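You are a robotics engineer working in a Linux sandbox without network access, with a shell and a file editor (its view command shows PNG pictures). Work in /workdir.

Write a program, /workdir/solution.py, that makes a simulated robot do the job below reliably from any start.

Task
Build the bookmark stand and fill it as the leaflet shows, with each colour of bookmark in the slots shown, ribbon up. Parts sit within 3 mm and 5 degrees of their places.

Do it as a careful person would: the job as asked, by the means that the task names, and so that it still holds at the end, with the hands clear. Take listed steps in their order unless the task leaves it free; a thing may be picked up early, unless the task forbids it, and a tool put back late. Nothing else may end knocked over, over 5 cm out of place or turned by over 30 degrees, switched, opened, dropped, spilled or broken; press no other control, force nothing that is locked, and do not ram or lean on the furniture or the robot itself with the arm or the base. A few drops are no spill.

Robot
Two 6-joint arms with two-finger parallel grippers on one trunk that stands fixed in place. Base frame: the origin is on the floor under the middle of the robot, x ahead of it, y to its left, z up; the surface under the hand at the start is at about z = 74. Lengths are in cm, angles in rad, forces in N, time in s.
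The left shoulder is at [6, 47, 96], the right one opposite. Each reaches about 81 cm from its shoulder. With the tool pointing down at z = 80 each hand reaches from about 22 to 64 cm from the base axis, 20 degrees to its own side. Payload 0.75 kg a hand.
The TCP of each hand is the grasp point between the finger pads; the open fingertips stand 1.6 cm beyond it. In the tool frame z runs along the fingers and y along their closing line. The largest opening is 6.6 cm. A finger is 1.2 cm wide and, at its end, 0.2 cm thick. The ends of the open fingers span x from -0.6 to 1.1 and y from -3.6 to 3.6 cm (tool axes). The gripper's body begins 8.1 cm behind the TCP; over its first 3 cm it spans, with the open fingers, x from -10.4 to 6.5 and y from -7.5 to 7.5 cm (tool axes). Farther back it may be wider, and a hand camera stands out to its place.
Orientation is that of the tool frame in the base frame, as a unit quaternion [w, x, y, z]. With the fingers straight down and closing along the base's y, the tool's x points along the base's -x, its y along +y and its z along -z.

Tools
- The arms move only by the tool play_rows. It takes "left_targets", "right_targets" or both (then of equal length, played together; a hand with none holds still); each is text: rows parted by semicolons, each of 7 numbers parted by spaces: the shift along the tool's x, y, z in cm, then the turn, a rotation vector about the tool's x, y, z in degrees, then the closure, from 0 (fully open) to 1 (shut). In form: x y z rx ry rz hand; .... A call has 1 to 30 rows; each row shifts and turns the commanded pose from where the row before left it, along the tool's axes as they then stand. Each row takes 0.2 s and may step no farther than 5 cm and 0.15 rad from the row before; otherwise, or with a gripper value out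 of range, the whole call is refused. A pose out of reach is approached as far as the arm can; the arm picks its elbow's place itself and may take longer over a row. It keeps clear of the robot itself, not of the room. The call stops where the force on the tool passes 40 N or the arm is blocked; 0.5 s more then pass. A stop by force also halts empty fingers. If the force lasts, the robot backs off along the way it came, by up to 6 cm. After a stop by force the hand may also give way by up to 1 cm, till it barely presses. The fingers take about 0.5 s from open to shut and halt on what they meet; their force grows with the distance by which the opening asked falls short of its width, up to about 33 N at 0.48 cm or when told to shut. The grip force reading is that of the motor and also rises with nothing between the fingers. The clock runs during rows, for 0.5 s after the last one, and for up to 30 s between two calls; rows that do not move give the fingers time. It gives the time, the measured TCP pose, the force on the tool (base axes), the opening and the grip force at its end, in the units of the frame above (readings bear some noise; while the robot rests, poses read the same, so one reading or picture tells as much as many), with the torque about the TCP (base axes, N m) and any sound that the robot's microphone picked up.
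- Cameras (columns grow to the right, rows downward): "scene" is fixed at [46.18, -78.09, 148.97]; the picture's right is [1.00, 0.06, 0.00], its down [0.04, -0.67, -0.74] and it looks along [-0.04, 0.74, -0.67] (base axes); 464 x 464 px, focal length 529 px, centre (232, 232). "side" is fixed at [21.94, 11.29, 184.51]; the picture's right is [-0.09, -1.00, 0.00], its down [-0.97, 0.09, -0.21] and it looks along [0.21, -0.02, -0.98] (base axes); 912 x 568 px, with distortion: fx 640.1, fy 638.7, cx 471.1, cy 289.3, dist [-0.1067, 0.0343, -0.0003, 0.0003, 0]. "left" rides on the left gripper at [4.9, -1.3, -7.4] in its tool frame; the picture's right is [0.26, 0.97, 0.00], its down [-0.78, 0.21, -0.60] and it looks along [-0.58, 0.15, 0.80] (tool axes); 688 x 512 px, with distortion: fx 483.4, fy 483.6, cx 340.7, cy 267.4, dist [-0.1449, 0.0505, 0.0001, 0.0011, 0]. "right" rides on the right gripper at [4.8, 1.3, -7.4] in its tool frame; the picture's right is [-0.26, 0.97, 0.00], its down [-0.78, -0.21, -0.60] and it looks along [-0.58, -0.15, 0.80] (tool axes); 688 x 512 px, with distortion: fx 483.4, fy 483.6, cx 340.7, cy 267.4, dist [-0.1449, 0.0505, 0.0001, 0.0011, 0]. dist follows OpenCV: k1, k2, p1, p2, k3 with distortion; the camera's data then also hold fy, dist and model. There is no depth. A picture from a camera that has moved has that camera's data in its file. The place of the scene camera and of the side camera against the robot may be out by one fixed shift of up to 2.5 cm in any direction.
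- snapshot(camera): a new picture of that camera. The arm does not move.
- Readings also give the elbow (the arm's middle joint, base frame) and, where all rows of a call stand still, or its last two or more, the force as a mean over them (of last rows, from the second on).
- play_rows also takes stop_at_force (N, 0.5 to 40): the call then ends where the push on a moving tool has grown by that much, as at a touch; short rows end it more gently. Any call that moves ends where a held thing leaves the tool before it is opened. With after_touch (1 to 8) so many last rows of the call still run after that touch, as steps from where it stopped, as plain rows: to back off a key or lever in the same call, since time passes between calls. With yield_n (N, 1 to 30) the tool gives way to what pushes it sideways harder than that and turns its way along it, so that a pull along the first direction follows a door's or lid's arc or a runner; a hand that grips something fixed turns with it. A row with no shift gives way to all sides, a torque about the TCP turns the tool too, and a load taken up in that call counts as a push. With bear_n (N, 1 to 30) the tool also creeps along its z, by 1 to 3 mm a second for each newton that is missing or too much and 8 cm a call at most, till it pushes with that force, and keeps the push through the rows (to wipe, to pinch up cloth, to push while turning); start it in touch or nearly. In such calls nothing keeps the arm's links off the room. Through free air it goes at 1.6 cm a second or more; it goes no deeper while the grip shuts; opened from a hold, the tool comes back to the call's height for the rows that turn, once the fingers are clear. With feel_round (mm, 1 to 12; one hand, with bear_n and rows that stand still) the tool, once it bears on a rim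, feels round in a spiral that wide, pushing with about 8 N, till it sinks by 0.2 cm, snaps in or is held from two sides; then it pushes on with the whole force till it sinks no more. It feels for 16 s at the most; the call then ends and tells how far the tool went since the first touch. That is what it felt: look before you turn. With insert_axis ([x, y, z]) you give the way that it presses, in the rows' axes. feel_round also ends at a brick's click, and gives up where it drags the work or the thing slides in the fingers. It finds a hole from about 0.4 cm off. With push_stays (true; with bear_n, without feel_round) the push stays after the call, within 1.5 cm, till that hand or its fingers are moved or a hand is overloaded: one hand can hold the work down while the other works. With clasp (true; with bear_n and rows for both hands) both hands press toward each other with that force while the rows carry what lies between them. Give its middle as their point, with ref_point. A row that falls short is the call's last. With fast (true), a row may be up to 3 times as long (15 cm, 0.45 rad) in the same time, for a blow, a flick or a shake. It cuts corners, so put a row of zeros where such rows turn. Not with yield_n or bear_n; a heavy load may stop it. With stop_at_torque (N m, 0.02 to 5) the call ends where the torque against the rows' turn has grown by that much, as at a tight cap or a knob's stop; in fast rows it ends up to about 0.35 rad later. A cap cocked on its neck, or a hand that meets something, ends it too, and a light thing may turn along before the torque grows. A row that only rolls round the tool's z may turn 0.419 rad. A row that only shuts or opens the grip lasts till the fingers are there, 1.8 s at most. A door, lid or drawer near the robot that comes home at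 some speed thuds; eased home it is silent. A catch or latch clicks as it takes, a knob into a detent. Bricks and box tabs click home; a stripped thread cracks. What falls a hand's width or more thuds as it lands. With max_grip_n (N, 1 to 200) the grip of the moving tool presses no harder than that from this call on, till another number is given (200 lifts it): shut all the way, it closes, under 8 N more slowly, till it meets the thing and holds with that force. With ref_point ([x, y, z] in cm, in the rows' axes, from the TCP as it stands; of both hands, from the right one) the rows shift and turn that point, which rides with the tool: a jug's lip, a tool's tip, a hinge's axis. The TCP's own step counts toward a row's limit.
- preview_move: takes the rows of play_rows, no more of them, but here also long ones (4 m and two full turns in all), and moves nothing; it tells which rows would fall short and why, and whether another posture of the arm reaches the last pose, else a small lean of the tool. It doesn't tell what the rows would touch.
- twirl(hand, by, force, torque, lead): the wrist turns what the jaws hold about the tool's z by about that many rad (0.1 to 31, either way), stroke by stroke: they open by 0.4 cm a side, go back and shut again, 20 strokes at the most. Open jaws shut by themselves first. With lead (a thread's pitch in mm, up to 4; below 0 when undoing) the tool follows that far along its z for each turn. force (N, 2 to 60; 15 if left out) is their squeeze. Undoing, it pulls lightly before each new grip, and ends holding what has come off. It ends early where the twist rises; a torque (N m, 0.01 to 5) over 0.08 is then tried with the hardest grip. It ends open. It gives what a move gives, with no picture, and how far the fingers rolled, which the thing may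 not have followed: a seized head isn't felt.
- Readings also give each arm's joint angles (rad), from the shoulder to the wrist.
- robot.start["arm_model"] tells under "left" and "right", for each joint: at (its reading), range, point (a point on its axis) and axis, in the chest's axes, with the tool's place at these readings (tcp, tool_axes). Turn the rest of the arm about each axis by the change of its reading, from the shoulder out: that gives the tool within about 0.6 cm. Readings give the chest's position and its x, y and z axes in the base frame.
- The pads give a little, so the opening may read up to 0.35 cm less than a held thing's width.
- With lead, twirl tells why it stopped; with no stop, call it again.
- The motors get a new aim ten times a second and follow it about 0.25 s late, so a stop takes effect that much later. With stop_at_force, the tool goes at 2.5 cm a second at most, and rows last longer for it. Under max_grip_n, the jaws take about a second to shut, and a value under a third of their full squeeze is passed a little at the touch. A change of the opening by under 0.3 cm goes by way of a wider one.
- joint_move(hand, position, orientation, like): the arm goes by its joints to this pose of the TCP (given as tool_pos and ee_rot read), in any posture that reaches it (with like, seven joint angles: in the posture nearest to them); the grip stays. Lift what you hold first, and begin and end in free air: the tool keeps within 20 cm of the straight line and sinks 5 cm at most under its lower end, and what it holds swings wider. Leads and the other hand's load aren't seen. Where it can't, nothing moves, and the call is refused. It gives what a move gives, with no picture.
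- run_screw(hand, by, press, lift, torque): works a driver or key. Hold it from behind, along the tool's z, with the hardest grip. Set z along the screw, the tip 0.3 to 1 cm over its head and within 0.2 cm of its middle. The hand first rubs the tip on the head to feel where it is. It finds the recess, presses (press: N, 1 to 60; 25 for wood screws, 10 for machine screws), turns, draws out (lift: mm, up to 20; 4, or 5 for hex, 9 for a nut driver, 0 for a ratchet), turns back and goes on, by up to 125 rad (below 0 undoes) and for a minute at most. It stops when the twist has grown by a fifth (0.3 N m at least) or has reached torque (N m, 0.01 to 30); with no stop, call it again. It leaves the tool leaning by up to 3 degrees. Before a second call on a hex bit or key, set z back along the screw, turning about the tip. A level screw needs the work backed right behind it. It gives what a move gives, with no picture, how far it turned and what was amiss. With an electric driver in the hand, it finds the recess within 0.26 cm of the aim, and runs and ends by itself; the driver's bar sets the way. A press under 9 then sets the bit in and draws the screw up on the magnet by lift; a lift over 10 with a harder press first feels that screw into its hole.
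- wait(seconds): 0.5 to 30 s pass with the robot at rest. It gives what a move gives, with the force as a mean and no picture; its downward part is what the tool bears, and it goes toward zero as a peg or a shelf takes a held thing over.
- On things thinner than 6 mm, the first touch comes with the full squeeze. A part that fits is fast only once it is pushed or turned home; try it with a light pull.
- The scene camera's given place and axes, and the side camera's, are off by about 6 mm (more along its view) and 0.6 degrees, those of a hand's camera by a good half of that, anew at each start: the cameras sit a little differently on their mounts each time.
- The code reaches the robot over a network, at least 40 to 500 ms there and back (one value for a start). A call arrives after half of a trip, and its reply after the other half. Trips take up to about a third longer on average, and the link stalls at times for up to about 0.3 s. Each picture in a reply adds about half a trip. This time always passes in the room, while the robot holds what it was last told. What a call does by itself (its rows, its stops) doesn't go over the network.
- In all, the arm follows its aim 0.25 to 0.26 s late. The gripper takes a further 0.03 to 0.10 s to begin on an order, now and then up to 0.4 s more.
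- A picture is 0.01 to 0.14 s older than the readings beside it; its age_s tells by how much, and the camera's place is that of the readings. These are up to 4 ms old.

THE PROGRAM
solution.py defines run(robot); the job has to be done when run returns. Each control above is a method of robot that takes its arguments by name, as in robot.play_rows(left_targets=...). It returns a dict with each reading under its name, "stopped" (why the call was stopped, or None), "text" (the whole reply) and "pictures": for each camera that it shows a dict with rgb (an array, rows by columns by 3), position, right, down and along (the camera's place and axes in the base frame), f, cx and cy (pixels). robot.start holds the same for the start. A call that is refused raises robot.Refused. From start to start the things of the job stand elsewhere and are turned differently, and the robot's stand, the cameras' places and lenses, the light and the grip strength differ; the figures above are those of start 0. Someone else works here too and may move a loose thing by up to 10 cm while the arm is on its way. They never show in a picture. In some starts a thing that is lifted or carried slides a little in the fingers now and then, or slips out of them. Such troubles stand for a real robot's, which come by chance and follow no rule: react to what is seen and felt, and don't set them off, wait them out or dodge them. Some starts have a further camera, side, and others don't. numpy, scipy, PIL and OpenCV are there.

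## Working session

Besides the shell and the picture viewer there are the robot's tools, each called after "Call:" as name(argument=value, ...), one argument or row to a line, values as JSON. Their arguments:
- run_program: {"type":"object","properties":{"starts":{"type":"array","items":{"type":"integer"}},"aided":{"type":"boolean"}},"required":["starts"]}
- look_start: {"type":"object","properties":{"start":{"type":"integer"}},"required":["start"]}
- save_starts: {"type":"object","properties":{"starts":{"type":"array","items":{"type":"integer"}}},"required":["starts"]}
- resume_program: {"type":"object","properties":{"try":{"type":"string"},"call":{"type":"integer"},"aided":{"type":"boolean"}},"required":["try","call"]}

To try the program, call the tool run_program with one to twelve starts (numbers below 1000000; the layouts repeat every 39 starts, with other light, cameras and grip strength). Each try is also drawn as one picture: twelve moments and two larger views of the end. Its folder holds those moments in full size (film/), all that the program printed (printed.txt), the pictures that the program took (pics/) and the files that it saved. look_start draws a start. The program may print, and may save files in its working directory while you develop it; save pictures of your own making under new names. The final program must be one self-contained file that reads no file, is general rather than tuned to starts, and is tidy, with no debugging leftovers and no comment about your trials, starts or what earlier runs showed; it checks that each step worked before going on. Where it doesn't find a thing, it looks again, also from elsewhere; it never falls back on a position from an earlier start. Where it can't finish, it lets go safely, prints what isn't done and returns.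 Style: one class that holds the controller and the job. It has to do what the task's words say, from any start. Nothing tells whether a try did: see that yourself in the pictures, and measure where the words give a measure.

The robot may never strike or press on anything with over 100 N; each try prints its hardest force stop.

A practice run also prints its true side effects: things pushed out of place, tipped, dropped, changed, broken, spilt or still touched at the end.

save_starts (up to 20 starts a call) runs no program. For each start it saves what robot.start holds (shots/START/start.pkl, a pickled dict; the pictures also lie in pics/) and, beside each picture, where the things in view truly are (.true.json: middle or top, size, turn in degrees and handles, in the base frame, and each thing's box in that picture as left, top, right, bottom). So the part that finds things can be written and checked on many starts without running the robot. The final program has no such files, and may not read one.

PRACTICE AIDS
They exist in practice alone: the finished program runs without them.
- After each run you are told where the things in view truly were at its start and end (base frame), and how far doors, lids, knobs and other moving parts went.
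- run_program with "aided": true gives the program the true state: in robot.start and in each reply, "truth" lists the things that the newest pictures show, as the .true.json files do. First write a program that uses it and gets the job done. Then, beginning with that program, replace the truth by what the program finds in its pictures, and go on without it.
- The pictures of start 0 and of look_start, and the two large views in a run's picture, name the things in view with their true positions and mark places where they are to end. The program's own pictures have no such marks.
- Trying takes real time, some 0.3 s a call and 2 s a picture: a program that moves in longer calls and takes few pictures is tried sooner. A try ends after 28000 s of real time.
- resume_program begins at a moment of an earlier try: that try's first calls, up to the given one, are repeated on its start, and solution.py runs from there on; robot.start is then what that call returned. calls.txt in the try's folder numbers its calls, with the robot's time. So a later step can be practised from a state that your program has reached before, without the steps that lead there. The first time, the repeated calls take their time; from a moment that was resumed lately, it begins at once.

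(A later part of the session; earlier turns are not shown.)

```bash
cd /workdir/dev; sed -n 1,420p job.py
```

```text
#---

    def survey(self):
        """Looks the table over from one place after another until all that is needed is found; tells whether it is."""
        def needed():
            return [name for name in self.missing() if name == "base" or not any(map(self.held, HANDS))]

        spots = [("left", 48, 34, 0), ("right", 50, -26, 0), ("left", 42, 4, -30), ("left", 32, 34, -20),
                 ("right", 42, -4, 40), ("right", 50, -40, 20), ("left", 30, 12, -60), ("left", 42, 50, 10),
                 ("right", 32, -20, 50), ("left", 54, 16, -20), ("right", 56, -14, 30), ("left", 26, 48, 30)]
        last_seen = [self.where(name)[:3, 3] for name in needed()]
        for hand, x, y, heading in [(HANDS[int(y < 0)], x, y, None) for x, y, z in last_seen if z > 0] + 2 * spots:
            if needed() and not self.held(hand):
                self.look_at(hand, (x, y, TABLE + 2), 42, heading, 62)
        if needed():
            print(f"Cannot find: {', '.join(needed())}.")
        return not needed()

    # ------------------------------------------------------------ handling parts

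    def ease_of(self, hand, poses, opening, *ignore):
        """A cost for gripping a part at these tool poses; infinite where the arm cannot or may not go."""
        margin = self.reach(hand, poses).min()
        if margin < 0:
            return np.inf
        balls = hand_balls(hand, opening)
        fingers = self.clearance(hand, poses, balls[:8], ignore, other=False).min()
        body = self.clearance(hand, poses, balls[8:], ignore, other=False).min()
        if fingers < -0.6 or body < 0.2:
            return np.inf
        return 150 * max(0.2 - margin, 0) ** 2 + 3 * max(0.2 - fingers, 0) + max(1.5 - body, 0)

    def upright(self, name):
        """The pose in which to take a thing. A bookmark that is drawn out leaning wedges in its slot."""
        pose = self.where(name)
        return flat(*pose[:3, 3], yaw_of(pose)) if name in BOOKMARKS else pose

    def choose_lean(self, hand, grasp):
        """Lets the hand lean a little sideways as it takes hold, where that helps its reach; gives the cost."""
        least = np.inf
        for lean in sorted(range(-grasp.lean, grasp.lean + 1, 4), key=abs):
            if abs(lean) / 8 < least:
                tool = frame(grasp.point, turn("x", lean)) @ frame(-grasp.point) @ grasp.tool
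                start = self.upright(grasp.name) @ tool
                cost = abs(lean) / 8 + self.ease_of(hand, np.array([start, raised(start, 4)]), grasp.opening, grasp.name)
                if cost < least:
                    least, grasp.taking = cost, tool
        return least

    def choose_grasp(self, hand, names, places, lift):
        """The easiest way to take one of some parts and set it down at one of some places."""
        best = Record(cost=np.inf)
        depths = {name: self.where(name)[0, 3] * (name in BOOKMARKS) for name in names}
        for grasp in sorted((grasp for name in names for grasp in grasps_of(name)), key=lambda grasp: grasp.cost):
            body, balls = self.nodes[grasp.name].shape, hand_balls(hand, grasp.opening)[8:]
            if grasp.cost > best.cost:
                break
            if (box_distance(apply(grasp.tool, balls[:, :3]), body.low, body.high) < balls[:, 3] + 0.3).any():
                continue
            cost = grasp.cost + self.choose_lean(hand, grasp) + 0.5 * (depths[grasp.name] - min(depths.values()))
            for index, place in enumerate(places):
                end = np.array([place @ grasp.tool, raised(place @ grasp.tool, lift)])
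                whole = cost if cost > best.cost else cost + self.ease_of(hand, end, grasp.release, grasp.name, "back board")
                if whole < best.cost:
                    best = Record(**{**vars(grasp), "cost": whole, "place": index})
        if best.cost == np.inf:
            raise Trouble(f"the {hand} arm has no way to take {' or '.join(names)} to its place")
        self.note("grasp", best.name, best.cost, best.point, best.tilt, yaw_of(places[best.place] @ best.tool @ frame(rotation=DOWN)), 57.3 * norm(untwist(inv(best.tool) @ best.taking)[3:]))
        return best

    def height_over(self, grasp):
        """How far a thing stands out above the point where it is pinched."""
        rotation = self.where(grasp.name)[:3, :3]
        return ((self.nodes[grasp.name].shape.points - grasp.point) @ rotation[2]).max()

    def reach_for(self, hand, grasp):
        """Closes the fingers on a thing, guided by the hand's camera."""
        name, tips, top = grasp.name, FINGERTIP[None], self.height_over(grasp)

        def goal(height, aim=1.0):
            return raised(self.upright(name) @ frame(aim * grasp.offset) @ grasp.taking, height)

        def look_again():
            self.look(hand)
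            if not self.known(name) or separation(expected, goal(0)) > 3:
                raise Trouble(f"the {name} has moved")

        expected = goal(0)
        self.travel(hand, goal(max(top + 1.5, TABLE + 11 - apply(expected, FINGERTIP)[2])))
        look_again()
        if self.clearance(hand, goal(top + 1.5)[None], ignore=[name])[0] < 1:
            self.grip(hand, grasp.opening)
        for _ in range(3):
            if self.miss(hand, goal(top + 1.5), tips) > 0.6:
                self.move(hand, goal(top + 1.5), speed=2.0)
                look_again()
        self.grip(hand, grasp.opening)
        for aim in (1.15, 1.55, 0.75):
            if grasp.offset.any():
                self.move(hand, goal(top + 0.4, aim))
                self.settle(hand, goal(top + 0.4, aim), tips)
            self.move(hand, goal(0, aim), speed=1.2, learn=not grasp.offset.any())
            self.note("at grasp", inv(goal(0)) @ self.where(hand))
            if not grasp.offset.any() or (self.where(hand) - goal(0))[2, 3] < top - 0.3:
                break
            self.move(hand, raised(self.where(hand), 1.5), learn=False)
            self.loosen(name, NUDGE)
            look_again()
        self.settle(hand, goal(0, aim), tips, 0.2 if top > 1 else 0.1)
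        width = self.grip(hand, 0, max_grip_n=FULL_GRIP)
        self.note("width", width, inv(goal(0)) @ self.where(hand))
        if not max(0.12, grasp.width - 0.35) < width < grasp.width + 0.25:
            self.grip(hand, grasp.opening)
            self.move(hand, goal(top + 2))
            self.loosen(name, SETTLING)
            raise Trouble(f"the fingers missed the {name}")
        grasp.places = [(self.nodes[name].parent, self.nodes[name].pose)]
        turned = inv(grasp.tool)[:3, :3]
        point = apply(self.relative(name, hand), grasp.point) * (1, 0, 1)
        self.add(name, hand, frame(point - turned @ grasp.point, turned), self.play_in_grip(grasp))
        self.arms[hand].grasp = grasp

    def play_in_grip(self, grasp):
        about_tips = adjoint(frame(grasp.point))
        return about_tips @ spread(0.15, 0.03, 0.15, 0.3 if grasp.name in BOOKMARKS else 1.5, 1.2, 0.6) @ about_tips.T

    def pick_up(self, hand, grasp):
        """Lifts a thing off what it stands in. A bookmark is held lightly till it is out, so that it cannot wedge."""
        support = self.nodes[grasp.name].parent
        self.reach_for(hand, grasp)
        start = self.where(hand)
        self.move(hand, raised(start, 3.5), speed=1.0, max_grip_n=LIGHT_GRIP if grasp.name in BOOKMARKS else FULL_GRIP)
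        self.grip(hand, 0, max_grip_n=FULL_GRIP)
        if support:
            self.loosen(support, NUDGE)
            if self.came_along(hand, support, start):
                self.move(hand, start, speed=0.5, learn=False)
                self.let_go(hand, support)
                self.loosen(support, 16 * NUDGE)
                self.add(grasp.name, *grasp.places[0], SETTLING)
                raise Trouble(f"the {support} came up with the {grasp.name}")

    def came_along(self, hand, support, start):
        """Whether the hand's camera sees a support better where it would hang than where it stood."""
        view, slack = self.snap(hand), spread(0.15, 0.15, 0.3, 2, 2, 0.5)
        hanging = self.relative(hand, view.camera) @ inv(start) @ self.where(support)
        fits = [self.try_fit(view, support, slack, together=True, start=pose) for pose in (None, hanging)]
        stayed, lifted = (fit.edges * fit.colour if fit else 0 for fit in fits)
        self.note("support", support, stayed, lifted)
        return lifted > max(1.2 * stayed, 0.25)

    def let_go(self, hand, parent):
        """Opens just enough, backs off upward and opens fully."""
        grasp = self.arms[hand].grasp
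        self.attach(grasp.name, parent, SETTLING)
        self.grip(hand, grasp.release)
        self.move(hand, raised(self.where(hand), max(self.height_over(grasp) + 1.2, 4)), speed=1.5)
        self.grip(hand, WIDEST)

    def views_of(self, eye, step, stay=True, avoid=()):
        """Yields pictures of a step's place: from where the eye is, if it is to stay, then from elsewhere.

        The eye looks aslant from its own side, from the front or, as the front row would hide the back row, from behind.
        """
        marks = [*(leading_points(step.part) + (0, 0, step.gates[0] + 0.5)), (0, 0, 12 if step.part in BOOKMARKS else 2)]
        asides, pitch = ((135, 20, 120), 48) if "back row" in step.label else ((45, 20, 70), 38)
        for aside in (None,) * stay + asides:
            if aside is None:
                view = self.look(eye)
            else:
                heading = yaw_of(self.where("base")) + 90 + (aside if eye == "right" else -aside)
                view = self.look_at(eye, apply(self.where("base") @ step.pose, marks), 28, heading, pitch, avoid)
            if view and self.known("base"):
                yield view

    def watch(self, hand, step, stay=True):
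        """Measures the held part against the stand with the other hand's camera."""
        grasp = self.arms[hand].grasp
        end = self.where("base") @ step.slant @ step.pose @ self.relative(hand, grasp.name)
        views = self.views_of(OTHER[hand], step, stay, [end])
        if not any(self.sees(view, grasp.name, 4 * self.play_in_grip(grasp)) for view in views):
            raise Trouble(f"the {grasp.name} and its place cannot be seen")

    def after_contact(self, hand, step):
        """Measures anew, since the stand may have slid and the part may have shifted in the fingers."""
        self.loosen("base", NUDGE)
        self.loosen(step.part, self.play_in_grip(self.arms[hand].grasp))
        self.watch(hand, step)

    def staging(self, hand, pose):
        """A tool pose near another, with room all round and a straight way on."""
        shifts = np.array(list(product((0, -1.5, 1.5), (0, -1.5, 1.5), (1.6, 2.6, 3.8))))
        poses = frames(shifts @ self.where("base")[:3, :3].T, np.eye(3)) @ pose
        free = np.minimum(self.clearance(hand, poses, other=False), 1.4) - 0.1 * norm(shifts, axis=1)
        free += [min(self.clearance(hand, between(first, pose, (0.3, 0.6)), other=False).min(), 0.5) for first in poses]
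        return poses[np.argmax(free - 9 * (self.reach(hand, poses) < 0))]

    def insert(self, hand, step):
        """Lines the held part up over its place, watched by the other hand, and lowers it in."""
        name, arm, depth = step.part, self.arms[hand], step.gates[0]
        slack = 4 * self.play_in_grip(arm.grasp)

        def goal(height):
            return self.where("base") @ raised(step.slant @ step.pose, height) @ self.relative(hand, name)

        def height():
            return self.misfit(step)[:, 2].max()

        def passes(gate):
            """The arm scatters about as much as the fit allows, so it may take several light tries."""
            for attempt in range(6):
                if attempt or height() > gate + 0.7:
                    self.move(hand, goal(gate + 0.4), speed=0.4, learn=False)
                if attempt and (name in BOOKMARKS or attempt % 2 == 0):
                    self.after_contact(hand, step)
                    self.sees(self.look(hand), name, slack)
                self.settle(hand, goal(gate + 0.35), apply(self.relative(name, hand), leading_points(name)), 0.17)
                self.note("settled", self.misfit(step).ravel())
                self.move(hand, goal(gate - 0.45), speed=0.3, learn=False)
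                self.note("entry", gate, self.misfit(step).ravel(), self.reading[hand + "_contact_force"])
                if height() > gate - 0.3 and np.abs(self.misfit(step)[:, :2]).max() < 0.2:
                    self.play(hand, [raised(arm.command, -0.3)] * 2)
                self.after_contact(hand, step)
                self.note("seen", self.misfit(step).ravel())
                if height() < gate - 0.2:
                    return True
                if norm(self.misfit(step) - (0, 0, gate), axis=1).max() > 1.2:
                    break
                if height() > gate + 0.25:  # it was stopped, so it is lower than it seems
                    self.nodes[name].pose = self.nodes[name].pose @ frame((0, 0, gate - height()))
            return False

        def seats():
            self.move(hand, goal(-0.15), speed=0.4, learn=False)
            self.note("down", self.misfit(step).ravel(), self.reading[hand + "_contact_force"])
            self.after_contact(hand, step)
            self.note("seen", self.misfit(step).ravel())
            return np.abs(self.misfit(step)).max() < min(step.gates[-1] - 0.4, 0.6)

        self.travel(hand, self.staging(hand, goal(depth + 0.6)))
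        self.loosen(name, slack)
        self.watch(hand, step, stay=False)
        self.sees(self.look(hand), name, slack)
        self.note("in hand", arm.grasp.tool @ self.relative(name, hand))
        for _ in range(3):
            self.move(hand, goal(depth + 0.6), speed=1.0)
            self.watch(hand, step)
            self.sees(self.look(hand), name, slack)
            self.note("hover", self.misfit(step).ravel(), np.sqrt(np.diag(self.doubt_of(name, "base"))) * (1, 1, 1, 57, 57, 57))
            if all(passes(gate) for gate in step.gates) and seats():
                return
            self.move(hand, raised(self.where(hand), depth + 0.8 - self.misfit(step)[:, 2].min()), speed=0.6, learn=False)
            self.after_contact(hand, step)
        raise Trouble(f"the {name} does not go in")

    def confirm(self, eye, step):
        """Checks that a part sits in its place, from more sides if in doubt."""
        seen = False
        for view in self.views_of(eye, step):
            if self.sees(view, step.part, 4 * SETTLING):
                seen = True
                self.note("PLACED", step.label, inv(step.pose) @ self.relative(step.part, "base"))
                if norm(self.misfit(step), axis=1).max() < 0.3:
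                    lean = untwist(inv(step.pose) @ self.relative(step.part, "base")) * (0, 0, 0, 1, 0, 0)
                    self.add(step.part, "base", step.pose @ twist(lean * (step.part in BOOKMARKS)), SEATED)
                    step.done = True
                    return
            self.loosen(step.part, SETTLING)
        if not seen:
            self.lose(step.part)
        raise Trouble(f"the {step.label} does not sit in its place")

    def misfit(self, step):
        """How far the leading points of a step's part are from their places."""
        points = leading_points(step.part)
        place = step.slant @ step.pose if self.nodes[step.part].parent in HANDS else step.pose
        return apply(inv(place) @ self.relative(step.part, "base"), points) - points

    def fit_part(self, step):
        """One step of the leaflet: takes a part unless it is in hand, puts it in and checks it."""
        hand = "right" if step.kind in PALETTE else "left"
        if not self.held(hand):
            used = [other.part for other in self.steps]
            names = [step.part] if step.part else [name for name in self.things() if name not in used and (
                name.startswith(step.kind) or self.nodes[name].shape.colour == step.kind)]
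            places = [step.pose] if step.kind in ("side", "sign") else [step.pose, step.pose @ HALF_TURN]
            grasp = self.choose_grasp(hand, names, self.where("base") @ step.slant @ places, step.gates[0] + 2.2)
            if step.label == "back rail":
                grasp.release = grasp.width + 0.35
            self.pick_up(hand, grasp)
            step.part, step.pose = grasp.name, places[grasp.place]
            grasp.places.append(("base", step.pose))
        self.insert(hand, step)
        self.let_go(hand, "base")
        self.confirm(OTHER[hand], step)

    def lean_of(self, step):
        """By how many degrees a step's part leans toward the back of the stand."""
        return np.degrees(np.arcsin(self.relative(step.part, "base")[1, 2]))

    def straighten(self, step):
        """Sets a leaning bookmark upright.

        At full lean its foot is against the far wall of the slot. Nudged just past upright, it rests on that wall.
        """
        name, way = step.part, np.sign(self.lean_of(step))
        hand, yaw = ("left", 180) if step.pose[0, 3] < 0 else ("right", 0)
        rail = min(RAILS, key=lambda rail: abs(self.relative(rail, "base")[1, 3] - step.pose[1, 3]))

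        def over_slot():
            line = self.relative(rail, "base")
            x, _, z = step.pose[:3, 3]
            return self.where("base") @ frame((x, line[1, 3] + (x - line[0, 3]) * line[1, 0] / line[0, 0], z + 13.3))

        def goal(aside, height=0.0):
            return over_slot() @ frame((0, way * aside, height), facing(yaw, -15)) @ frame(-FINGERTIP)

        top, tips = abs(np.radians(self.lean_of(step))) * 13.5, FINGERTIP[None]
        self.grip(hand, 1.5)
        self.travel(hand, goal(top, 6))
        self.move(hand, goal(top, 2.5))
        self.settle(hand, goal(top, 2.5), tips, 0.2)
        self.move(hand, goal(top), *([goal(1.6)] if top < 0.85 else []), goal(0.2), speed=0.7)
        self.look(hand)
        if not self.known("base"):
            raise Trouble("the stand has moved")
        self.move(hand, goal(-0.04), speed=0.2, learn=False)
        self.settle(hand, goal(-0.04), tips, 0.12)
        self.grip(hand, 0.45, max_grip_n=LIGHT_GRIP)
        self.note("nudge", name, self.lean_of(step), way * apply(inv(over_slot()) @ self.where(hand), FINGERTIP)[1], self.reading[hand + "_opening"], apply(inv(over_slot()) @ self.where(hand), FINGERTIP)[2], self.steps.index(step) - 6)
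        self.grip(hand, 2.2, max_grip_n=FULL_GRIP)
        self.move(hand, goal(0, 6), speed=2.0)

    def inspect(self):
        """Looks at the stand from both ends and checks that every part is still in its place."""
        points = apply(self.where("base"), [(0, -2.2, 19), (0, 3.4, 22), (0, -6, 6)])
        heading, verdicts = yaw_of(self.where("base")) + 90, {step.part: [] for step in self.steps}
        for hand, aside in (("left", -55), ("right", 55)):
            view = self.look_at(hand, points, 34, heading + aside, 40)
            for name in verdicts.keys() & (view.fits if view else ()):
                if view.fits[name].amount > 30:
                    verdicts[name].append(self.sees(view, name, SETTLING))
        if not self.known("base"):
            raise Trouble("the stand has moved")
        for step in self.steps:
            step.done = any(verdicts[step.part] or [True]) and norm(self.misfit(step), axis=1).max() < 0.3

    def tidy_bookmarks(self):
        """Straightens the bookmarks that have tipped in their slots, the back row first."""
        self.inspect()
        for _ in range(4):
            self.note("leans", np.array([self.lean_of(step) for step in self.steps[6:]]))
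            leaning = [step for step in self.steps[::-1]
                       if step.done and step.part in BOOKMARKS and abs(self.lean_of(step)) > 1.5]
            if not leaning:
                break
            for step in leaning:
                self.straighten(step)
            self.inspect()

    # ------------------------------------------------------------ bringing the base within reach

    def slide_path(self, start, goal, ignore):
        """Poses along which the base can slide to a goal, and how clear of other things it stays."""
        outline = self.nodes["base"].shape.probes * (1, 1, 0) + (0, 0, 0.4)
        first = np.array([*start[:2, 3], yaw_of(start)])
        last = np.array([*goal[:2, 3], first[2] + wrap(yaw_of(goal) - first[2])])
        parts = np.linspace(0, 1, 21)[:, None]
        best = (-np.inf, None)
        for attempt in range(80):
            bow = (first + last) / 2 + self.rng.normal(size=3) * (10, 10, 40) * min(attempt / 20, 1)
            spots = (1 - parts) ** 2 * first + 2 * parts * (1 - parts) * bow + parts ** 2 * last
            poses = frames(spots * (1, 1, 0) + (0, 0, TABLE), turn("z", spots[:, 2:]))
            points = outline @ poses[:, :3, :3].transpose(0, 2, 1) + poses[:, None, :3, 3]
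            free = np.minimum(self.distances(points, [*self.family("base"), *ignore], room=False), points[..., 0] - 19)
            spare = (free.min(1) - np.minimum(1.5, free[0].min() - 0.3 + 2 * parts[:, 0])).min()
            best = max(best, (spare, poses), key=lambda item: item[0])
            if spare >= 0:
                break
        return best

    def park(self, name, zone):
        """Lays a rail aside, out of a zone given by points."""
        probes = self.nodes[name].shape.probes * (1, 1, 0) + (0, 0, 0.4)
        spots = [flat(x, y, TABLE, yaw) for x in range(22, 42, 2) for y in range(24, 58, 4) for yaw in range(0, 180, 30)]
        spots += [self.where("rack") @ frame((0, y, 0.8)) for y in (-4, -6.5, -9)]
        scores = []
        for spot in spots:
            points, ignore = apply(spot, probes), [name] if spot[2, 3] < TABLE + 0.4 else [name, "rack"]
            free = min(self.distances(points, ignore, room=False).min(), cdist(points, zone).min() - 2,
                       points[:, 0].min() - 18)
            scores.append(min(free, 4) - 0.02 * norm(spot[:2, 3] - (36, 36)))
        places = [spots[index] @ half for index in np.argsort(scores)[-3:] for half in (np.eye(4), HALF_TURN)]
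        grasp = self.choose_grasp("left", [name], places, 4)
        self.pick_up("left", grasp)
        end = places[grasp.place] @ self.relative("left", name)
        self.travel("left", raised(end, 4))
        self.move("left", end, speed=0.8, learn=False)
        self.let_go("left", None)
        self.look("left")

    def bring_base(self):
        """Slides the base, pinched by the wall outside a slot, to where both arms can work on it."""
        start, best = self.where("base"), Record(cost=np.inf)
        for goal in (WORKPLACE, WORKPLACE @ HALF_TURN):
            spare, path = self.slide_path(start, goal, RAILS)
            for hand, grasp in product(HANDS, grasps_of("base")):
                cost = grasp.cost - 4 * min(spare, 0) + abs(wrap(yaw_of(goal) - yaw_of(start))) / 60
                if cost < best.cost:
                    poses = np.array([raised(start, 3), *path[::4], raised(goal, 4)]) @ grasp.tool
                    cost += self.ease_of(hand, poses, grasp.opening, "base", *RAILS)
                if cost < best.cost:
                    best = Record(**{**vars(grasp), "cost": cost, "hand": hand, "path": path, "spare": spare})
        if best.cost == np.inf:
            raise Trouble("the base is out of reach")
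        self.note("slide", best.hand, best.cost, best.tilt, best.spare)
        zone = np.vstack([apply(pose, self.nodes["base"].shape.probes) for pose in best.path])
        for name in RAILS:
            if cdist(apply(self.where(name), self.nodes[name].shape.probes), zone).min() < 2.5:
                self.park(name, zone)
```

```bash
cd /workdir/dev; sed -n 420,520p job.py; cat hook.py; cat build.py
```

```text
                self.park(name, zone)
        hand = best.hand
        self.reach_for(hand, best)
        path = best.path @ self.relative(hand, "base")
        path[:, 2, 3] = self.where(hand)[2, 3]
        try:
            self.make_way(OTHER[hand], path[::4])
            self.glide(hand, np.array([self.where(hand), *path[2:]]), 1.3)
            self.move(hand, self.where(hand), learn=False)
        finally:
            self.let_go(hand, None)
            pose = self.where("base")
            self.add("base", None, flat(*pose[:2, 3], TABLE, wrap(yaw_of(pose) + 90, 180) - 90), 16 * NUDGE + FLATNESS)
        self.look_at(hand, pose[:3, 3], 32)
        if not self.base_in_place():
            raise Trouble("the base has not arrived")

    def base_in_place(self):
        offset = inv(WORKPLACE) @ self.where("base")
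        return self.known("base") and norm(offset[:2, 3]) < 3 and abs(yaw_of(offset)) < 7

    def make_way(self, hand, poses):
        """Sends a hand home if it stands near any of these poses of the other."""
        other = OTHER[hand]
        if self.arm_gap(hand, *arm_balls(self.links[other], poses, self.load_balls(other))).min() < 4:
            self.travel(hand, HOME[hand])

    # ------------------------------------------------------------ the job

    def put_down(self, hand):
        """Sets what a hand holds on a free spot of the table."""
        points = apply(self.where(self.held(hand)), self.nodes[self.held(hand)].shape.points[::5])
        shifts = self.rng.uniform((-20, -30, 0), (20, 30, 0), (300, 3)) + (0, 0, TABLE + 0.1 - points[:, 2].min())
        poses, points = frames(shifts, np.eye(3)) @ self.where(hand), points + shifts[:, None]
        free = np.minimum(self.distances(points, room=False), points[..., 0] - 18).min(1)
        barred = (self.reach(hand, poses) < 0.05) | (self.clearance(hand, raised(poses, 4), other=False) < 2)
        goal = poses[np.argmax(free - 99 * barred)]
        self.travel(hand, raised(goal, 4))
        self.move(hand, goal, speed=0.8, learn=False)
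        self.let_go(hand, None)

    def back_off(self, keep):
        """Lifts both hands clear and empties them, except of the parts to keep."""
        for hand in HANDS:
            if self.clearance(hand, self.where(hand)[None], other=False)[0] < 1:
                self.move(hand, raised(self.where(hand), 4), speed=1.0, learn=False)
            if not self.held(hand):
                self.grip(hand, WIDEST)
            elif self.held(hand) not in keep:
                self.put_down(hand)

    def retire(self):
        self.back_off(keep=())
        for hand in HANDS:
            self.travel(hand, HOME[hand])

    def persist(self, action, *arguments):
        """Tries a piece of the job up to six times, first looking for what is missing; tells whether it worked."""
        self.note("STEP", arguments[0].label if arguments else action.__name__)
        for attempt in range(6):
            try:
                if attempt:
                    self.back_off(keep=[step.part for step in self.steps])
                if action != self.retire and not self.survey():
                    return False
                action(*arguments)
                return True
            except Trouble as trouble:
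                print(f"Trouble: {trouble}.")
                self.note("TROUBLE", str(trouble))
        return False

    def work(self):
        for hand in HANDS:
            self.calibrate_camera(hand, self.snap(hand))
        if self.persist(self.sort_bookmarks) and self.persist(self.bring_base):
            self.build()
        self.persist(self.retire)
        undone = [step.label for step in self.steps if not step.done]
        print(f"Not in place: {', '.join(undone)}." if undone else "The stand is built and filled.")
        self.note("DONE", undone)

    def build(self):
        if all(step.done or self.persist(self.fit_part, step) for step in self.steps):
            self.persist(self.tidy_bookmarks)


def run(robot):
    BookmarkStand(robot).work()
#---
import pickle as _pk, time as _time, traceback as _tb, copy as _copy, os as _os
np.set_printoptions(linewidth=220, suppress=True, precision=2, legacy='1.25')
_TN = {'rack': ('wood parts board', 1.9), 'holder': ('bookmark holder', 1.6), 'base': ('stand base', .7), 'side': ('stepped side', 2.3),
       'rail': ('slotted rail', 1.1), 'sign': ('pink sign', 2), 'back': ('back board', 2.8), 'bookmark': (' bookmark', 7.7)}
_DEG = np.array([1, 1, 1, 57.3, 57.3, 57.3])
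class Tap:
    def __init__(s, robot):
        s.r = robot; s.start = robot.start; s.Refused = robot.Refused; s.n = 0; s.truth = robot.start.get('truth'); s.f = open('log.txt', 'w', buffering=1); s.clock = 0; s.t0 = _time.time()
    def log(s, *a): print('%d|%.0f|' % (s.n, s.clock), *a, file=s.f)
    def snapshot(s, camera):
        r = s.r.snapshot(camera=camera); s.n += 1; s.pic = r['pictures'][camera]; s.truth = r.get('truth'); return r
    def __getattr__(s, k):
        def call(**kw):
            r = getattr(s.r, k)(**kw); s.n += 1; s.clock = r.get('clock', s.clock)
            extra = [l for l in r['text'].split('\n') if not l.startswith(('left_', 'right_', 'chest', 'clock', 'left joints', 'right joints'))]
            if extra or r.get('stopped'): s.log('TEXT', extra or r.get('stopped'))
            return r
        return call
class Dev(BookmarkStand):
    def __init__(s, robot):
        s.depth = 0; _os.makedirs('st', exist_ok=True); super().__init__(Tap(robot))
    def note(s, *a):
        if isinstance(a[0], str) and a[0] == 'STEP': _pk.dump(s.state(), open('st/step%d.state' % s.robot.n, 'wb'))
        if isinstance(a[0], str) and a[0] == 'cand':
            f = a[4]; a = (a[0], a[1], '%.2f' % a[2], a[3][:2, 3], '%.0f' % yaw_of(a[3]), f and 'e%.2f c%.2f sh%.2f su%.1f' % (f.edges, f.colour, f.share, f.surprise))
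        s.robot.log(*[round(float(x), 3) if isinstance(x, float) else untwist(x) * _DEG if isinstance(x, np.ndarray) and x.shape == (4, 4) else x for x in a])
    def state(s):
        d = {k: v for k, v in vars(s).items() if k not in ('robot', 'nodes', 'arms', 'reading')}
        d['reading'] = {k: v for k, v in s.reading.items() if k not in ('pictures', 'truth')}
        d['nodes'] = {n: Record(**{**vars(v), 'shape': v.shape and v.shape.colour}) for n, v in s.nodes.items()}
        d['arms'] = {h: Record(**{**vars(a), 'view': Record(cast=a.view.cast)}) for h, a in s.arms.items()}
        return d
    def snap(s, hand):
        d = _pk.dumps(s.state()); v = super().snap(hand); p = dict(s.robot.pic); p['rgb'] = cv2.imencode('.png', p['rgb'], [cv2.IMWRITE_PNG_COMPRESSION, 1])[1]
        _pk.dump((hand, d, p, s.robot.truth), open('st/%04d.pkl' % s.robot.n, 'wb')); return v
    def play(s, hand, commands, **kw):
        a = s.arms[hand]; rec = dict(n=s.robot.n, hand=hand, q0=a.angles.copy(), c0=inverse(a.links, a.command), c=inverse(a.links, np.array(commands)), way=a.way.copy(), learnt=a.learnt.copy(), held=s.held(hand), by=[f.name for f in _tb.extract_stack(limit=5)][:-1])
        try: return super().play(hand, commands, **kw)
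        finally:
            rec.update(q1=a.angles.copy(), F=s.reading[hand + '_contact_force'], o=s.reading[hand + '_opening']); _pk.dump(rec, open('moves.pkl', 'ab'))
    def finish(s): s.build(); s.persist(s.retire); s.note('DONE', [t.label for t in s.steps if not t.done])
    def true(s, n):
        key, dz = _TN[n.split()[0]]; T = s.where(n); c = apply(T, (0, 0, dz))
        t = [x for x in s.robot.truth or [] if x['name'].endswith(key)]
        if not t: return ''
        x = min(t, key=lambda x: norm(c - x['centre'])); e = c - x['centre']
        return '(%.1f %.1f %.1f y%.0f t%d/%.0f)' % (*e, wrap(yaw_of(T) - x['yaw'], 180), x['tilt'], np.degrees(np.arccos(min(1, T[2, 2]))))
    def update(s, view, names=None):
        v = super().update(view, names)
        s.robot.log('SEE', view.camera[0], '; '.join('%s%s %.2f/%.2f/%.2f/%.0f/%.1f%s' % ('' if f.good else '!', n.replace('bookmark ', 'bm'), f.edges, f.weakest, f.colour, f.amount, f.surprise, s.true(n)) for n, f in v.fits.items() if not names or n in names))
        return v
def run(robot):
    try:
        if robot.start.get('clock', 9) > 1:
            d = _pk.load(open(open('/workdir/dev/resume.txt').read().strip(), 'rb'))
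            s = Dev.__new__(Dev); st = _pk.load(open('/workdir/shots/0/start.pkl', 'rb')); s0 = BookmarkStand(Record(start=st)); vars(s).update(vars(s0)); vars(s).update(d); s.robot = Tap(robot); _os.makedirs('st', exist_ok=True)
            for n, v in s.nodes.items():
                if v.shape: v.shape = Record(**{**vars(s0.nodes[n].shape), 'colour': v.shape})
            s.steps = [Record(**{**vars(a), "part": b.part, "pose": b.pose, "done": b.done}) for a, b in zip(leaflet_steps(), s.steps)]
            s.finish()
        else:
            s = Dev(robot); s.work()
    except Exception: s.robot.log(_tb.format_exc()); print(_tb.format_exc()[-150:])
    s.robot.log('END real %.0f cpu %.0f' % (_time.time() - s.robot.t0, _time.process_time()))
"""build.py [tail.py]  -> dev/sol.py (library) and solution.py (= library + tail); 'final' strips dev lines"""
import sys,os,re
D='/workdir/dev/'
s=open(D+'geo.py').read()
for f in ['parts','arm','vis','core','plan','find','job']:
    if os.path.exists(D+f+'.py'):
        t=open(D+f+'.py').read().split('#---\n',1)[1]
        s+=t if t.startswith('\n') else '\n\n'+t
open(D+'sol.py','w').write(s)
if sys.argv[1:]==['final']:
    s=''.join(l for l in s.splitlines(True) if '#DEV' not in l and 'self.note(' not in l)
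    s=re.sub(r'\n\n\n(    \S)',r'\n\n\1',s)
    open('/workdir/solution.py','w').write(s)
elif sys.argv[1:]:
    open('/workdir/solution.py','w').write(s+''.join('\n\n'+open(D+f).read().split('#---\n',1)[-1] for f in ['hook.py']+[a for a in sys.argv[1:] if a!='dev']))
```

```bash
cd /workdir/dev; cat core.py
```

```text
from vis import *
from arm import *
#---
# ---------------------------------------------------------------- the robot and its job

HANDS = ("left", "right")
OTHER = {"left": "right", "right": "left"}
HOME = {"left": frame((27, 42, 108), facing(-10)), "right": frame((27, -42, 108), facing(10))}
RAILS = ("rail 1", "rail 2")
BOOKMARKS = tuple(f"bookmark {number}" for number in range(1, 9))
PALETTE = ("green", "pink", "yellow", "blue")
LIGHT_GRIP, FULL_GRIP = 3, 200
WORKPLACE = flat(29, 4, TABLE, -90)
NUDGE = spread(0.12, 0.12, 0.001, 0.002, 0.002, 0.5)
FLATNESS = spread(0.01, 0.01, 0.02, 0.05, 0.05, 0.05)
SLOP = spread(0.08, 0.08, 0.08, 0.2, 0.2, 0.2)
ROUGH = spread(0.1, 0.1, 0.1, 0.4, 0.4, 0.4)
SETTLING = spread(0.1, 0.1, 0.12, 2.0, 0.6, 0.5)
SEATED = spread(0.04, 0.04, 0.02, 2.0, 0.1, 0.2)
SWAY = spread(0.005, 0.02, 0.005, 2.0, 0.05, 0.2)
SPHERE = Rotation.create_group("O").apply((0.36, 0.36, 0.86))
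JITTER = spread(0.012, 0.012, 0.012, 0.08, 0.08, 0.08)


class Trouble(Exception):
    """A step did not work."""


class BookmarkStand:
    """Controls both arms, keeps one joint estimate of arms, cameras and parts, and does the job."""

    def __init__(self, robot):
        self.robot = robot
        self.reading = robot.start
        self.rng = np.random.default_rng(0)
        self.nodes, self.doubt = {}, np.zeros((0, 0))
        self.links = {hand: arm_links(robot.start, hand) for hand in HANDS}
        self.arms, self.steps = {}, leaflet_steps()
        self.votes = np.zeros((len(BOOKMARKS), len(PALETTE)))
        for hand in HANDS:
            links, tool = self.links[hand], self.read_tool(hand)
            picture = robot.start["pictures"].get(hand) or robot.snapshot(camera=hand)["pictures"][hand]
            self.arms[hand] = Record(links=links, angles=inverse(links, tool), offsets=np.zeros(6), command=tool,
                                     opening=WIDEST, learnt=np.zeros((2, 6)), way=np.zeros(6), in_step=False,
                                     grasp=None, mount=inv(tool) @ camera_pose(picture), view=develop(picture, None))
            self.add(hand + " shoulder", None, frame(links.shoulder), spread(0.4, 0.4, 0.3, 0.15, 0.15, 0.1))
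            self.add(hand + " joints", hand + " shoulder", np.eye(4), np.diag(np.radians([1.2, 0.6, 0.8, 3, 2, 1]) ** 2))
            self.add(hand + " flange", hand + " joints", np.eye(4), spread(0.15, 0.1, 0.15, 0.3, 0.3, 0.3))
            self.add(hand, hand + " flange", np.eye(4), SLOP)
            self.add(hand + " camera", hand, self.arms[hand].mount, spread(0.3, 0.3, 0.5, 0.3, 0.3, 0.4))
            self.pose_joints(hand)
            self.absorb(self.sensitivity(hand), np.diag([4.0, 4, 4, 0, 0, 0]), JITTER)
        self.lay_out_kit()

    def note(self, *items):  #DEV
        pass  #DEV

    # ------------------------------------------------------------ the estimate

    def add(self, name, parent, pose, doubt, body=None):
        """Enters a frame with its pose on its parent, or starts its estimate anew."""
        if name not in self.nodes:
            self.nodes[name] = Record(block=slice(len(self.doubt), len(self.doubt) + 6), gain=np.eye(6), shape=None)
            self.doubt = np.pad(self.doubt, (0, 6))
        node = self.nodes[name]
        node.parent, node.pose, node.shape, node.lost = parent, pose, body or node.shape, False
        self.doubt[node.block] = self.doubt[:, node.block] = 0
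        self.doubt[node.block, node.block] = doubt

    def where(self, name):
        if name is None:
            return np.eye(4)
        return self.where(self.nodes[name].parent) @ self.nodes[name].pose

    def relative(self, name, origin):
        return inv(self.where(origin)) @ self.where(name)

    def sensitivity(self, name, origin=None):
        """How errors of the whole estimate move a frame against another, in its own axes."""
        if name is None:
            return np.zeros((6, len(self.doubt)))
        node = self.nodes[name]
        rows = adjoint(inv(node.pose)) @ self.sensitivity(node.parent)
        rows[:, node.block] += node.gain
        return rows if origin is None else rows - adjoint(self.relative(origin, name)) @ self.sensitivity(origin)

    def doubt_of(self, name, origin=None):
        rows = self.sensitivity(name, origin)
        return rows @ self.doubt @ rows.T

    def loosen(self, name, doubt):
        block = self.nodes[name].block
        self.doubt[block, block] += doubt

    def attach(self, name, parent, doubt):
        """Lets a thing ride on another frame from where it is now."""
        node = self.nodes[name]
        change = np.eye(len(self.doubt))
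        change[node.block] = self.sensitivity(name, parent)
        node.pose, node.parent = self.relative(name, parent), parent
        self.doubt = change @ self.doubt @ change.T
        self.loosen(name, doubt)

    def pose_joints(self, hand):
        arm, node = self.arms[hand], self.nodes[hand + " joints"]
        tool, node.gain, _ = forward(arm.links, arm.angles + arm.offsets)
        node.pose = frame(-arm.links.shoulder) @ tool

    def set_angles(self, hand, tool):
        """Takes in a read pose; the part of the arm's error that depends on posture fades with the way gone."""
        arm, node = self.arms[hand], self.nodes[hand]
        kept = np.exp(-separation(forward(arm.links, arm.angles)[0], tool) / 40)
        arm.angles = inverse(arm.links, tool)
        node.pose = twist(kept * untwist(node.pose))
        self.doubt[node.block] *= kept
        self.doubt[:, node.block] *= kept
        self.loosen(hand, (1 - kept ** 2) * SLOP)
        self.pose_joints(hand)

    def absorb(self, rows, information, noise):
        cross = self.doubt @ rows.T
        self.doubt -= cross @ information @ inv(np.eye(6) + (rows @ cross + noise) @ information) @ cross.T
        self.doubt = (self.doubt + self.doubt.T) / 2

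    def correct(self, name, origin, pose, information, noise):
        """Kalman update from the fitted pose of one frame on another."""
        rows, prior = self.sensitivity(name, origin), self.doubt_of(name, origin)
        expected = self.relative(name, origin)
        goal = expected @ twist(prior @ inv(prior + noise) @ untwist(inv(expected) @ pose))
        for _ in range(2):
            miss = untwist(inv(self.relative(name, origin)) @ goal)
            change = self.doubt @ rows.T @ np.linalg.solve(prior + 0.01 * noise, miss)
            for key, node in self.nodes.items():
                if key.endswith("joints"):
                    self.arms[key.split()[0]].offsets += change[node.block]
                    self.pose_joints(key.split()[0])
                else:
                    node.pose = node.pose @ twist(change[node.block])
        self.absorb(self.sensitivity(name, origin), information, noise)

    def lose(self, name):
        """Notes that a part has fallen; it is to be sought on the table below."""
        self.add(name, None, flat(*self.where(name)[:2, 3], TABLE) @ frame(rotation=turn("x", 90)), ROUGH)
        self.nodes[name].lost = True

    def known(self, name):
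        return name is None or not self.nodes[name].lost and self.known(self.nodes[name].parent)

    def things(self):
        return [name for name, node in self.nodes.items() if node.shape and self.known(name)]

    def family(self, name):
        """A thing and all that rides on it."""
        return [name] + [member for child, node in self.nodes.items() if node.parent == name and not node.lost
                         for member in self.family(child)]

    def held(self, hand):
        return next((name for name in self.things() if self.nodes[name].parent == hand), None)

    # ------------------------------------------------------------ seeing

    def snap(self, hand):
        """A new picture from a hand, with both grippers masked out."""
        arm = self.arms[hand]
        picture = self.robot.snapshot(camera=hand)["pictures"][hand]
        self.set_angles(hand, camera_pose(picture) @ inv(arm.mount))
        view = arm.view = develop(picture, arm.view.cast)
        view.camera, view.fits = hand + " camera", {}
        for owner in HANDS:
            for side in (-1, 1):
                corners = finger_corners(self.reading[owner + "_opening"], side)
                corners = [*corners, *(1.7 * corners[4:] - 0.7 * corners[:4])]
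                paint(view.covered, view, apply(self.relative(owner, view.camera), corners))
        other = OTHER[hand]
        centres, radii = arm_balls(self.links[other], self.where(other)[None], hand_balls(other, self.reading[other + "_opening"]))
        for centre, radius in zip(apply(inv(self.where(view.camera)), centres[0, 6:]), radii[6:]):
            paint(view.covered, view, centre + 0.85 * radius * SPHERE)
        view.covered = cv2.dilate(view.covered, np.ones((9, 9)))
        return view

    def scene(self, view, without=()):
        return [(self.nodes[name].shape, self.relative(name, view.camera))
                for name in self.things() if name not in without]

    def try_fit(self, view, name, slack=JITTER, together=False, start=None):
        names = self.family(name) if together else [name]
        members = [(self.nodes[member].shape, self.relative(member, name)) for member in names]
        fit = fit_edges(view, members, self.relative(name, view.camera) if start is None else start,
                        self.doubt_of(name, view.camera) + slack, self.scene(view, names), self.rng)
        if fit:
            fit.faint = self.nodes[name].shape.colour == "white"
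            fit.good = fit.edges > (0.36 if fit.faint else 0.48) and fit.colour > 0.3 and fit.surprise < 6
        return fit

    def update(self, view, names=None):
        """Fits the things in a picture one by one, the best known and best seen first."""
        scene, seen = self.scene(view), {}
        for name in names or self.things():
            pose = self.relative(name, view.camera)
            edges = visible_edges(view, self.nodes[name].shape, pose, scene)
            edge_on = name in BOOKMARKS and abs(inv(pose)[1, 3]) < 0.17 * norm(inv(pose)[:3, 3] - (0, 0, 7))
            if edges.weight.sum() > 6 and not edge_on:
                slopes = np.hstack([edges.gradient, np.cross(edges.points, edges.gradient)]) @ adjoint(pose)
                seen[name] = (edges.weight.sum(), slopes.T @ slopes / len(slopes))

        def blur(name):
            return np.sqrt((self.doubt_of(name, view.camera) * seen[name][1]).sum())

        def promise(name):
            return sum(seen[member][0] for member in self.family(name) if member in seen) / (3 + blur(name))

        while seen:
            name = max(seen, key=promise)
            if blur(name) > 4 and len(self.family(name)) > 1:
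                fit = self.try_fit(view, name, ROUGH, together=True)
                if fit and fit.good and fit.amount > 2 * blur(name):
                    self.correct(name, view.camera, fit.pose, fit.information, ROUGH)
            fit = self.try_fit(view, name) if seen[name][0] > min(1.5 * blur(name), 30) else None
            if fit:
                view.fits[name] = fit
                if fit.good:
                    self.correct(name, view.camera, fit.pose, fit.information, JITTER)
            del seen[name]
        return view

    def calibrate_camera(self, hand, view):
        """Finds where the camera sits on its hand from the outline of the open fingers."""
        bare = Record(**{**vars(view), "covered": 0 * view.covered})
        fits = [fit_edges(bare, [(fingers_shape(), np.eye(4))], self.relative(hand, view.camera),
                          self.doubt_of(hand, view.camera) + JITTER, [], self.rng) for _ in range(4)]
        fit = max(filter(None, fits), key=lambda fit: fit.edges, default=None)
        if fit is None or fit.edges < 0.8:
            return False
        self.correct(hand, view.camera, fit.pose, fit.information / 4, JITTER)
        return True

    # ------------------------------------------------------------ moving

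    def read_tool(self, hand):
        waist, shoulder, _, elbow, roll, pitch, spin = self.reading[hand + "_joint angles"]
        sign = self.links[hand].mirror
        return forward(self.links[hand], (sign * waist, shoulder, elbow - np.pi / 2, sign * roll, pitch, sign * spin))[0]

    def as_read(self, hand, poses):
        """The joint angles that will be read when the tool truly is at these poses."""
        arm = self.arms[hand]
        ideal = frame(arm.links.shoulder) @ inv(self.where(hand + " shoulder")) @ poses
        return inverse(arm.links, ideal @ self.relative(hand + " joints", hand)) - arm.offsets

    def play(self, hand, commands, **options):
        """Sends commanded poses as rows; tells whether they all ran."""
        arm = self.arms[hand]
        rows = []
        for command in commands:
            step = untwist(inv(arm.command) @ command)
            count = int(max(norm(step[:3]) / 4.8, norm(step[3:]) / 0.145)) + 1
            for index in range(count):
                shift = twist(-step * index / count)[:3, :3] @ step[:3] / count
                rows.append([*shift, *np.degrees(step[3:] / count), 1 - arm.opening / WIDEST])
            arm.command = command
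        for first in range(0, len(rows), 30):
            text = "; ".join(" ".join(f"{value:.4f}" for value in row) for row in rows[first:first + 30])
            self.reading = self.robot.play_rows(**{hand + "_targets": text}, **options)
            self.set_angles(hand, self.read_tool(hand))
            done = not self.reading["stopped"] and "out of reach" not in self.reading["text"]
            if not done:
                arm.command, arm.in_step = self.read_tool(hand), False
            self.check_hold(hand)
            if not done:
                break
        return done

    def check_hold(self, hand):
        """Notices a part that has left the fingers. Over the place it came from or goes to, it has fallen in there."""
        name, arm = self.held(hand), self.arms[hand]
        if name and not arm.opening and (self.reading[hand + "_opening"] < 0.1
                                         or "left the tool" in (self.reading["stopped"] or "")):
            self.note("DROP", name, self.where(name), self.reading[hand + "_opening"], self.reading["text"][-200:])
            for parent, pose in arm.grasp.places:
                if norm((self.relative(name, parent) - pose)[:3, 3] * (1, 1, 0.15)) < 0.7:
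                    self.add(name, parent, pose, 4 * SETTLING)
                    break
            else:
                self.lose(name)
            raise Trouble(f"the {name} slipped out of the fingers")

    def renew_command(self, hand):
        """Rows only give steps, so after a call that fell short the aim is set outright. Needs free air."""
        arm = self.arms[hand]
        aim = forward(arm.links, arm.angles + joint_play(arm.links, arm.angles)[0])[0]
        try:
            self.reading = self.robot.joint_move(
                hand=hand, position=aim[:3, 3].tolist(), like=list(self.reading[hand + "_joint angles"]),
                orientation=np.roll(Rotation.from_matrix(aim[:3, :3]).as_quat(), 1).tolist())
        except self.robot.Refused:
            return
        self.set_angles(hand, self.read_tool(hand))
        arm.command, arm.in_step, arm.learnt = aim, not self.reading["stopped"], np.zeros((2, 6))

    def follow(self, hand, poses, learn=True, hold=1, **options):
        """Runs through true tool poses, each joint's aim leading it by its sag and friction."""
        arm = self.arms[hand]
        turning = start = arm.angles
        spare = inverse(arm.links, arm.command) - start - joint_play(arm.links, start)[0]
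        way, commands = np.zeros(6), []
        for angles in self.as_read(hand, np.array(poses)):
            moved = np.abs(angles - turning) > 6e-4
            way, turning = np.where(moved, np.sign(angles - turning), way), np.where(moved, angles, turning)
            sag, friction = joint_play(arm.links, angles)
            lead = np.where(way == 0, spare, way * friction + np.where(way > 0, *arm.learnt))
            commands.append(forward(arm.links, turning + sag + lead)[0])
        done = self.play(hand, commands + commands[-1:] * hold, **options)
        arm.way = np.where(way == 0, arm.way, way) * done
        if done and learn:
            short = np.clip(turning - arm.angles, -0.015, 0.015) * np.abs(way)
            arm.learnt = np.clip(arm.learnt + short * (0.4 + 0.15 * np.array([way, -way])), -0.04, 0.04)
        return done

    def move(self, hand, *goals, speed=3.0, **options):
        """Moves along straight legs at so many cm a row."""
        poses = [self.where(hand)]
        for goal in goals:
            poses += list(between(poses[-1], goal, eased(separation(poses[-1], goal), speed)))
        return self.follow(hand, poses[1:], **options)

    def miss(self, hand, goal, points):
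        """How far from their places some points that ride on the tool are, if the tool is to be at a goal."""
        return norm((apply(self.where(hand), points) - apply(goal, points)) * (1, 1, 0.5), axis=-1).max()

    def settle(self, hand, goal, points, tolerance=0.1):
        """Edges each joint the rest of the way; one that has to turn back first crosses its dead band."""
        arm = self.arms[hand]
        wanted = self.as_read(hand, goal)
        for _ in range(3):
            if self.miss(hand, goal, points) < tolerance:
                return True
            short, jacobian = wanted - arm.angles, forward(arm.links, wanted)[1]
            lever = norm(jacobian[:3].T[:, None] + np.cross(jacobian[3:].T[:, None], points), axis=2).max(1)
            way = np.sign(short) * (np.abs(short) * lever > 0.5 * tolerance)
            lead = np.abs(way) * (0.8 * short + 0.7 * (way - arm.way) * joint_play(arm.links, wanted)[1])
            arm.way = np.where(way == 0, arm.way, way)
            if not self.play(hand, [forward(arm.links, inverse(arm.links, arm.command) + lead)[0]] * 2):
                break
        return self.miss(hand, goal, points) < tolerance

    def grip(self, hand, opening, **options):
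        """Opens or shuts the fingers, each joint's aim amid its dead band so that the arm stays put."""
        arm = self.arms[hand]
        arm.opening, arm.way = opening, np.zeros(6)
        rest = arm.angles + joint_play(arm.links, arm.angles)[0] + arm.learnt.mean(0)
        self.play(hand, [forward(arm.links, rest)[0]] * 3, **options)
        return self.reading[hand + "_opening"]
```

```bash
cd /workdir/dev; cat parts.py
```

```text
from geo import *
#---
TABLE = 74.0
WIDEST = 6.6
FINGERTIP = np.array([0.3, 0, 1.6])
BASE_TOP = 1.4
SIDE_X = 11.2
SLOTS = (-7.65, -2.55, 2.55, 7.65)
SLOT_FLOOR = 0.7
HALF_TURN = flat(0, 0, 0, 180)


def leaflet_steps():
    """What goes where on the base, in the leaflet's order. The sign's side is -y.

    The gates are the heights above its place at which an edge of the part has to find a slot or a notch.
    The back rail goes in slanted, so that a finger fits between it and the back board, and drops flat when let go.
    """
    steps = [("right side", "side", flat(SIDE_X, 0, BASE_TOP, 90), [1.0]),
             ("left side", "side", flat(-SIDE_X, 0, BASE_TOP, 90), [1.0]),
             ("back board", "back board", flat(0, 5.4, BASE_TOP + 3.2), [2.4, 1.0]),
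             ("back rail", "rail", flat(0, 3.4, BASE_TOP + 4.0), [1.6, 0.8]),
             ("front rail", "rail", flat(0, -2.2, BASE_TOP + 0.8), [1.6, 0.8]),
             ("sign", "sign", flat(0, -5.4, BASE_TOP + 0.2), [2.2, 1.0])]
    for row, rail, colours in (("front", steps[4], "green pink yellow blue"), ("back", steps[3], "yellow blue green pink")):
        steps += [(f"{colour} bookmark of the {row} row", colour, rail[2] @ frame((x, 0, SLOT_FLOOR)), [2.2 - SLOT_FLOOR])
                  for x, colour in zip(SLOTS, colours.split())]
    hinge = apply(steps[3][2], (0, -1.2, 0.8))
    slants = {"back rail": frame(hinge, turn("x", 12)) @ frame(-hinge)}
    return [Record(label=label, kind=kind, pose=pose, gates=gates, slant=slants.get(label, np.eye(4)), part=None, done=False)
            for label, kind, pose, gates in steps]


def leading_points(name):
    """The two points of a part that have to find their way in."""
    x, z = {"side": (3.5, -1), "bookmark": (2.25, 0)}.get(name.split()[0], (SIDE_X, 0))
    return np.array([(-x, 0, z), (x, 0, z)])


def base_shape():
    edges = block(-12.8, 12.8, -6.5, 6.5, 0, BASE_TOP)
    solids = [(-10.86, 10.86, -6.5, 6.5, 0, BASE_TOP), (-12.8, 12.8, -6.5, -3.54, 0, BASE_TOP),
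              (-12.8, 12.8, 3.54, 6.5, 0, BASE_TOP), (11.66, 12.8, -6.5, 6.5, 0, BASE_TOP),
              (-12.8, -11.66, -6.5, 6.5, 0, BASE_TOP)]
    for x in (-SIDE_X, SIDE_X):
        edges += rim(x - 0.34, x + 0.34, -3.54, 3.54, BASE_TOP - 0.13)
    return shape(edges, solids, "pine")


def side_shape():
    def notch(middle, half, floor, top):
        return [(middle + half + 0.12, top), (middle + half, top - 0.12), (middle + half, floor),
                (middle - half, floor), (middle - half, top - 0.12), (middle - half - 0.12, top)]

    outline = [(-6.4, 0), (-3.5, 0), (-3.5, -1), (3.5, -1), (3.5, 0), (6.4, 0), (6.4, 5.3), (6.1, 5.6),
               *notch(5.4, 0.25, 4.2, 5.6), *notch(3.4, 1.25, 4.8, 5.6), (1.3, 5.6), (0.2, 2.4),
               *notch(-2.2, 1.25, 1.6, 2.4), *notch(-5.4, 0.25, 1.2, 2.4), (-6.1, 2.4), (-6.4, 2.1)]
    columns = [(-6.4, 6.4, 0, 1.2), (-3.5, 3.5, -1, 1.6), (-6.4, -5.65, 0, 2.25), (-5.15, -3.45, 0, 2.33),
               (-0.95, 6.4, 0, 2.33), (0.82, 6.4, 0, 4.2), (1.05, 5.15, 0, 4.8), (1.3, 2.15, 0, 5.53),
               (4.65, 5.15, 0, 5.53), (5.65, 6.4, 0, 5.35)]
    return shape(prism(outline, -0.3, 0.3), [(a, b, -0.3, 0.3, c, d) for a, b, c, d in columns], "ply", 0.2)


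def notched(half, height, depth):
    """Edges and boxes of a cross piece with a notch for each side."""
    outline = [(-12.6, 0)]
    for x in (-SIDE_X, SIDE_X):
        outline += [(x - 0.47, 0), (x - 0.35, 0.12), (x - 0.35, depth),
                    (x + 0.35, depth), (x + 0.35, 0.12), (x + 0.47, 0)]
    outline += [(12.6, 0), (12.6, height), (-12.6, height)]
    spans = [(-12.6, 12.6, depth), (-10.8, 10.8, 0), (11.6, 12.6, 0), (-12.6, -11.6, 0)]
    return prism(outline, -half, half), [(a, b, -half, half, z, height) for a, b, z in spans]


def rail_shape():
    edges, _ = notched(1.2, 2.2, 0.8)
    solids = notched(1.2, 2.0, 0.8)[1] + [(-12.6, 12.6, 0.33, 1.2, 0.8, 2.2), (-12.6, 12.6, -1.2, -0.33, 0.8, 2.2)]
    for x in SLOTS:
        edges += rim(x - 2.3, x + 2.3, -0.2, 0.2, 2.07)
    return shape(edges, solids, "orange")


def bookmark_shape(colour):
    edges = block(-2.25, 2.25, -0.15, 0.15, 0, 14) + block(-0.53, 0.53, -0.08, 0.08, 13.8, 15.35)
    return shape(edges, [(-2.21, 2.21, -0.12, 0.12, 0.03, 13.97), (-0.47, 0.47, -0.03, 0.03, 14, 15.3)], colour, 0.3, 0.08)


def blocks_shape(solids):
    return shape([edge for solid in solids for edge in block(*solid)], solids, "white", 0.4)


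def rack_shape():
    clips = [(x - 1, x + 1, y + d - 0.3, y + d + 0.3, 0.8, 2.0)
             for x in (-7, 7) for y in (0.8, 5.0) for d in (-0.58, 0.58)]
    return blocks_shape([(-14, 14, -11, 11, 0, 0.8), (-12.7, 12.7, 8.3, 10.5, 0.8, 3.8)] + clips)


def holder_shape():
    return blocks_shape([(-13, 13, -7.5, 7.5, 0, 1.0)]
                        + [(-11.8, 11.8, y - 0.8, y + 0.8, 1.0, 3.2) for y in (-4.5, 4.5)])


def finger_corners(opening, side):
    """The last 3 cm of a finger in the tool frame: four corners at its end, four farther up."""
    corners = np.array([(-0.21, 0, 1.6), (0.81, 0, 1.6), (0.81, 0.16, 1.6), (-0.21, 0.16, 1.6),
                        (-1.15, 0.25, -1.4), (1.45, 0.25, -1.4), (1.45, 1.38, -1.4), (-1.15, 1.38, -1.4)])
    return (corners + (0, opening / 2, 0)) * (1, side, 1)


def fingers_shape():
    """The outline of the open fingers as the hand's own camera sees it."""
    edges = []
    for side in (-1, 1):
        corners = finger_corners(WIDEST, side)
        inward, x, z = np.array([0.0, -side, 0]), np.array([1.0, 0, 0]), np.array([0.0, 0, 1])
        edges += [(corners[0], corners[1], inward, z, True), (corners[0], corners[4], inward, -x, True),
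                  (corners[2], corners[6], x, -inward, True)]
    return shape(edges, [], "grey", 0.05)
```

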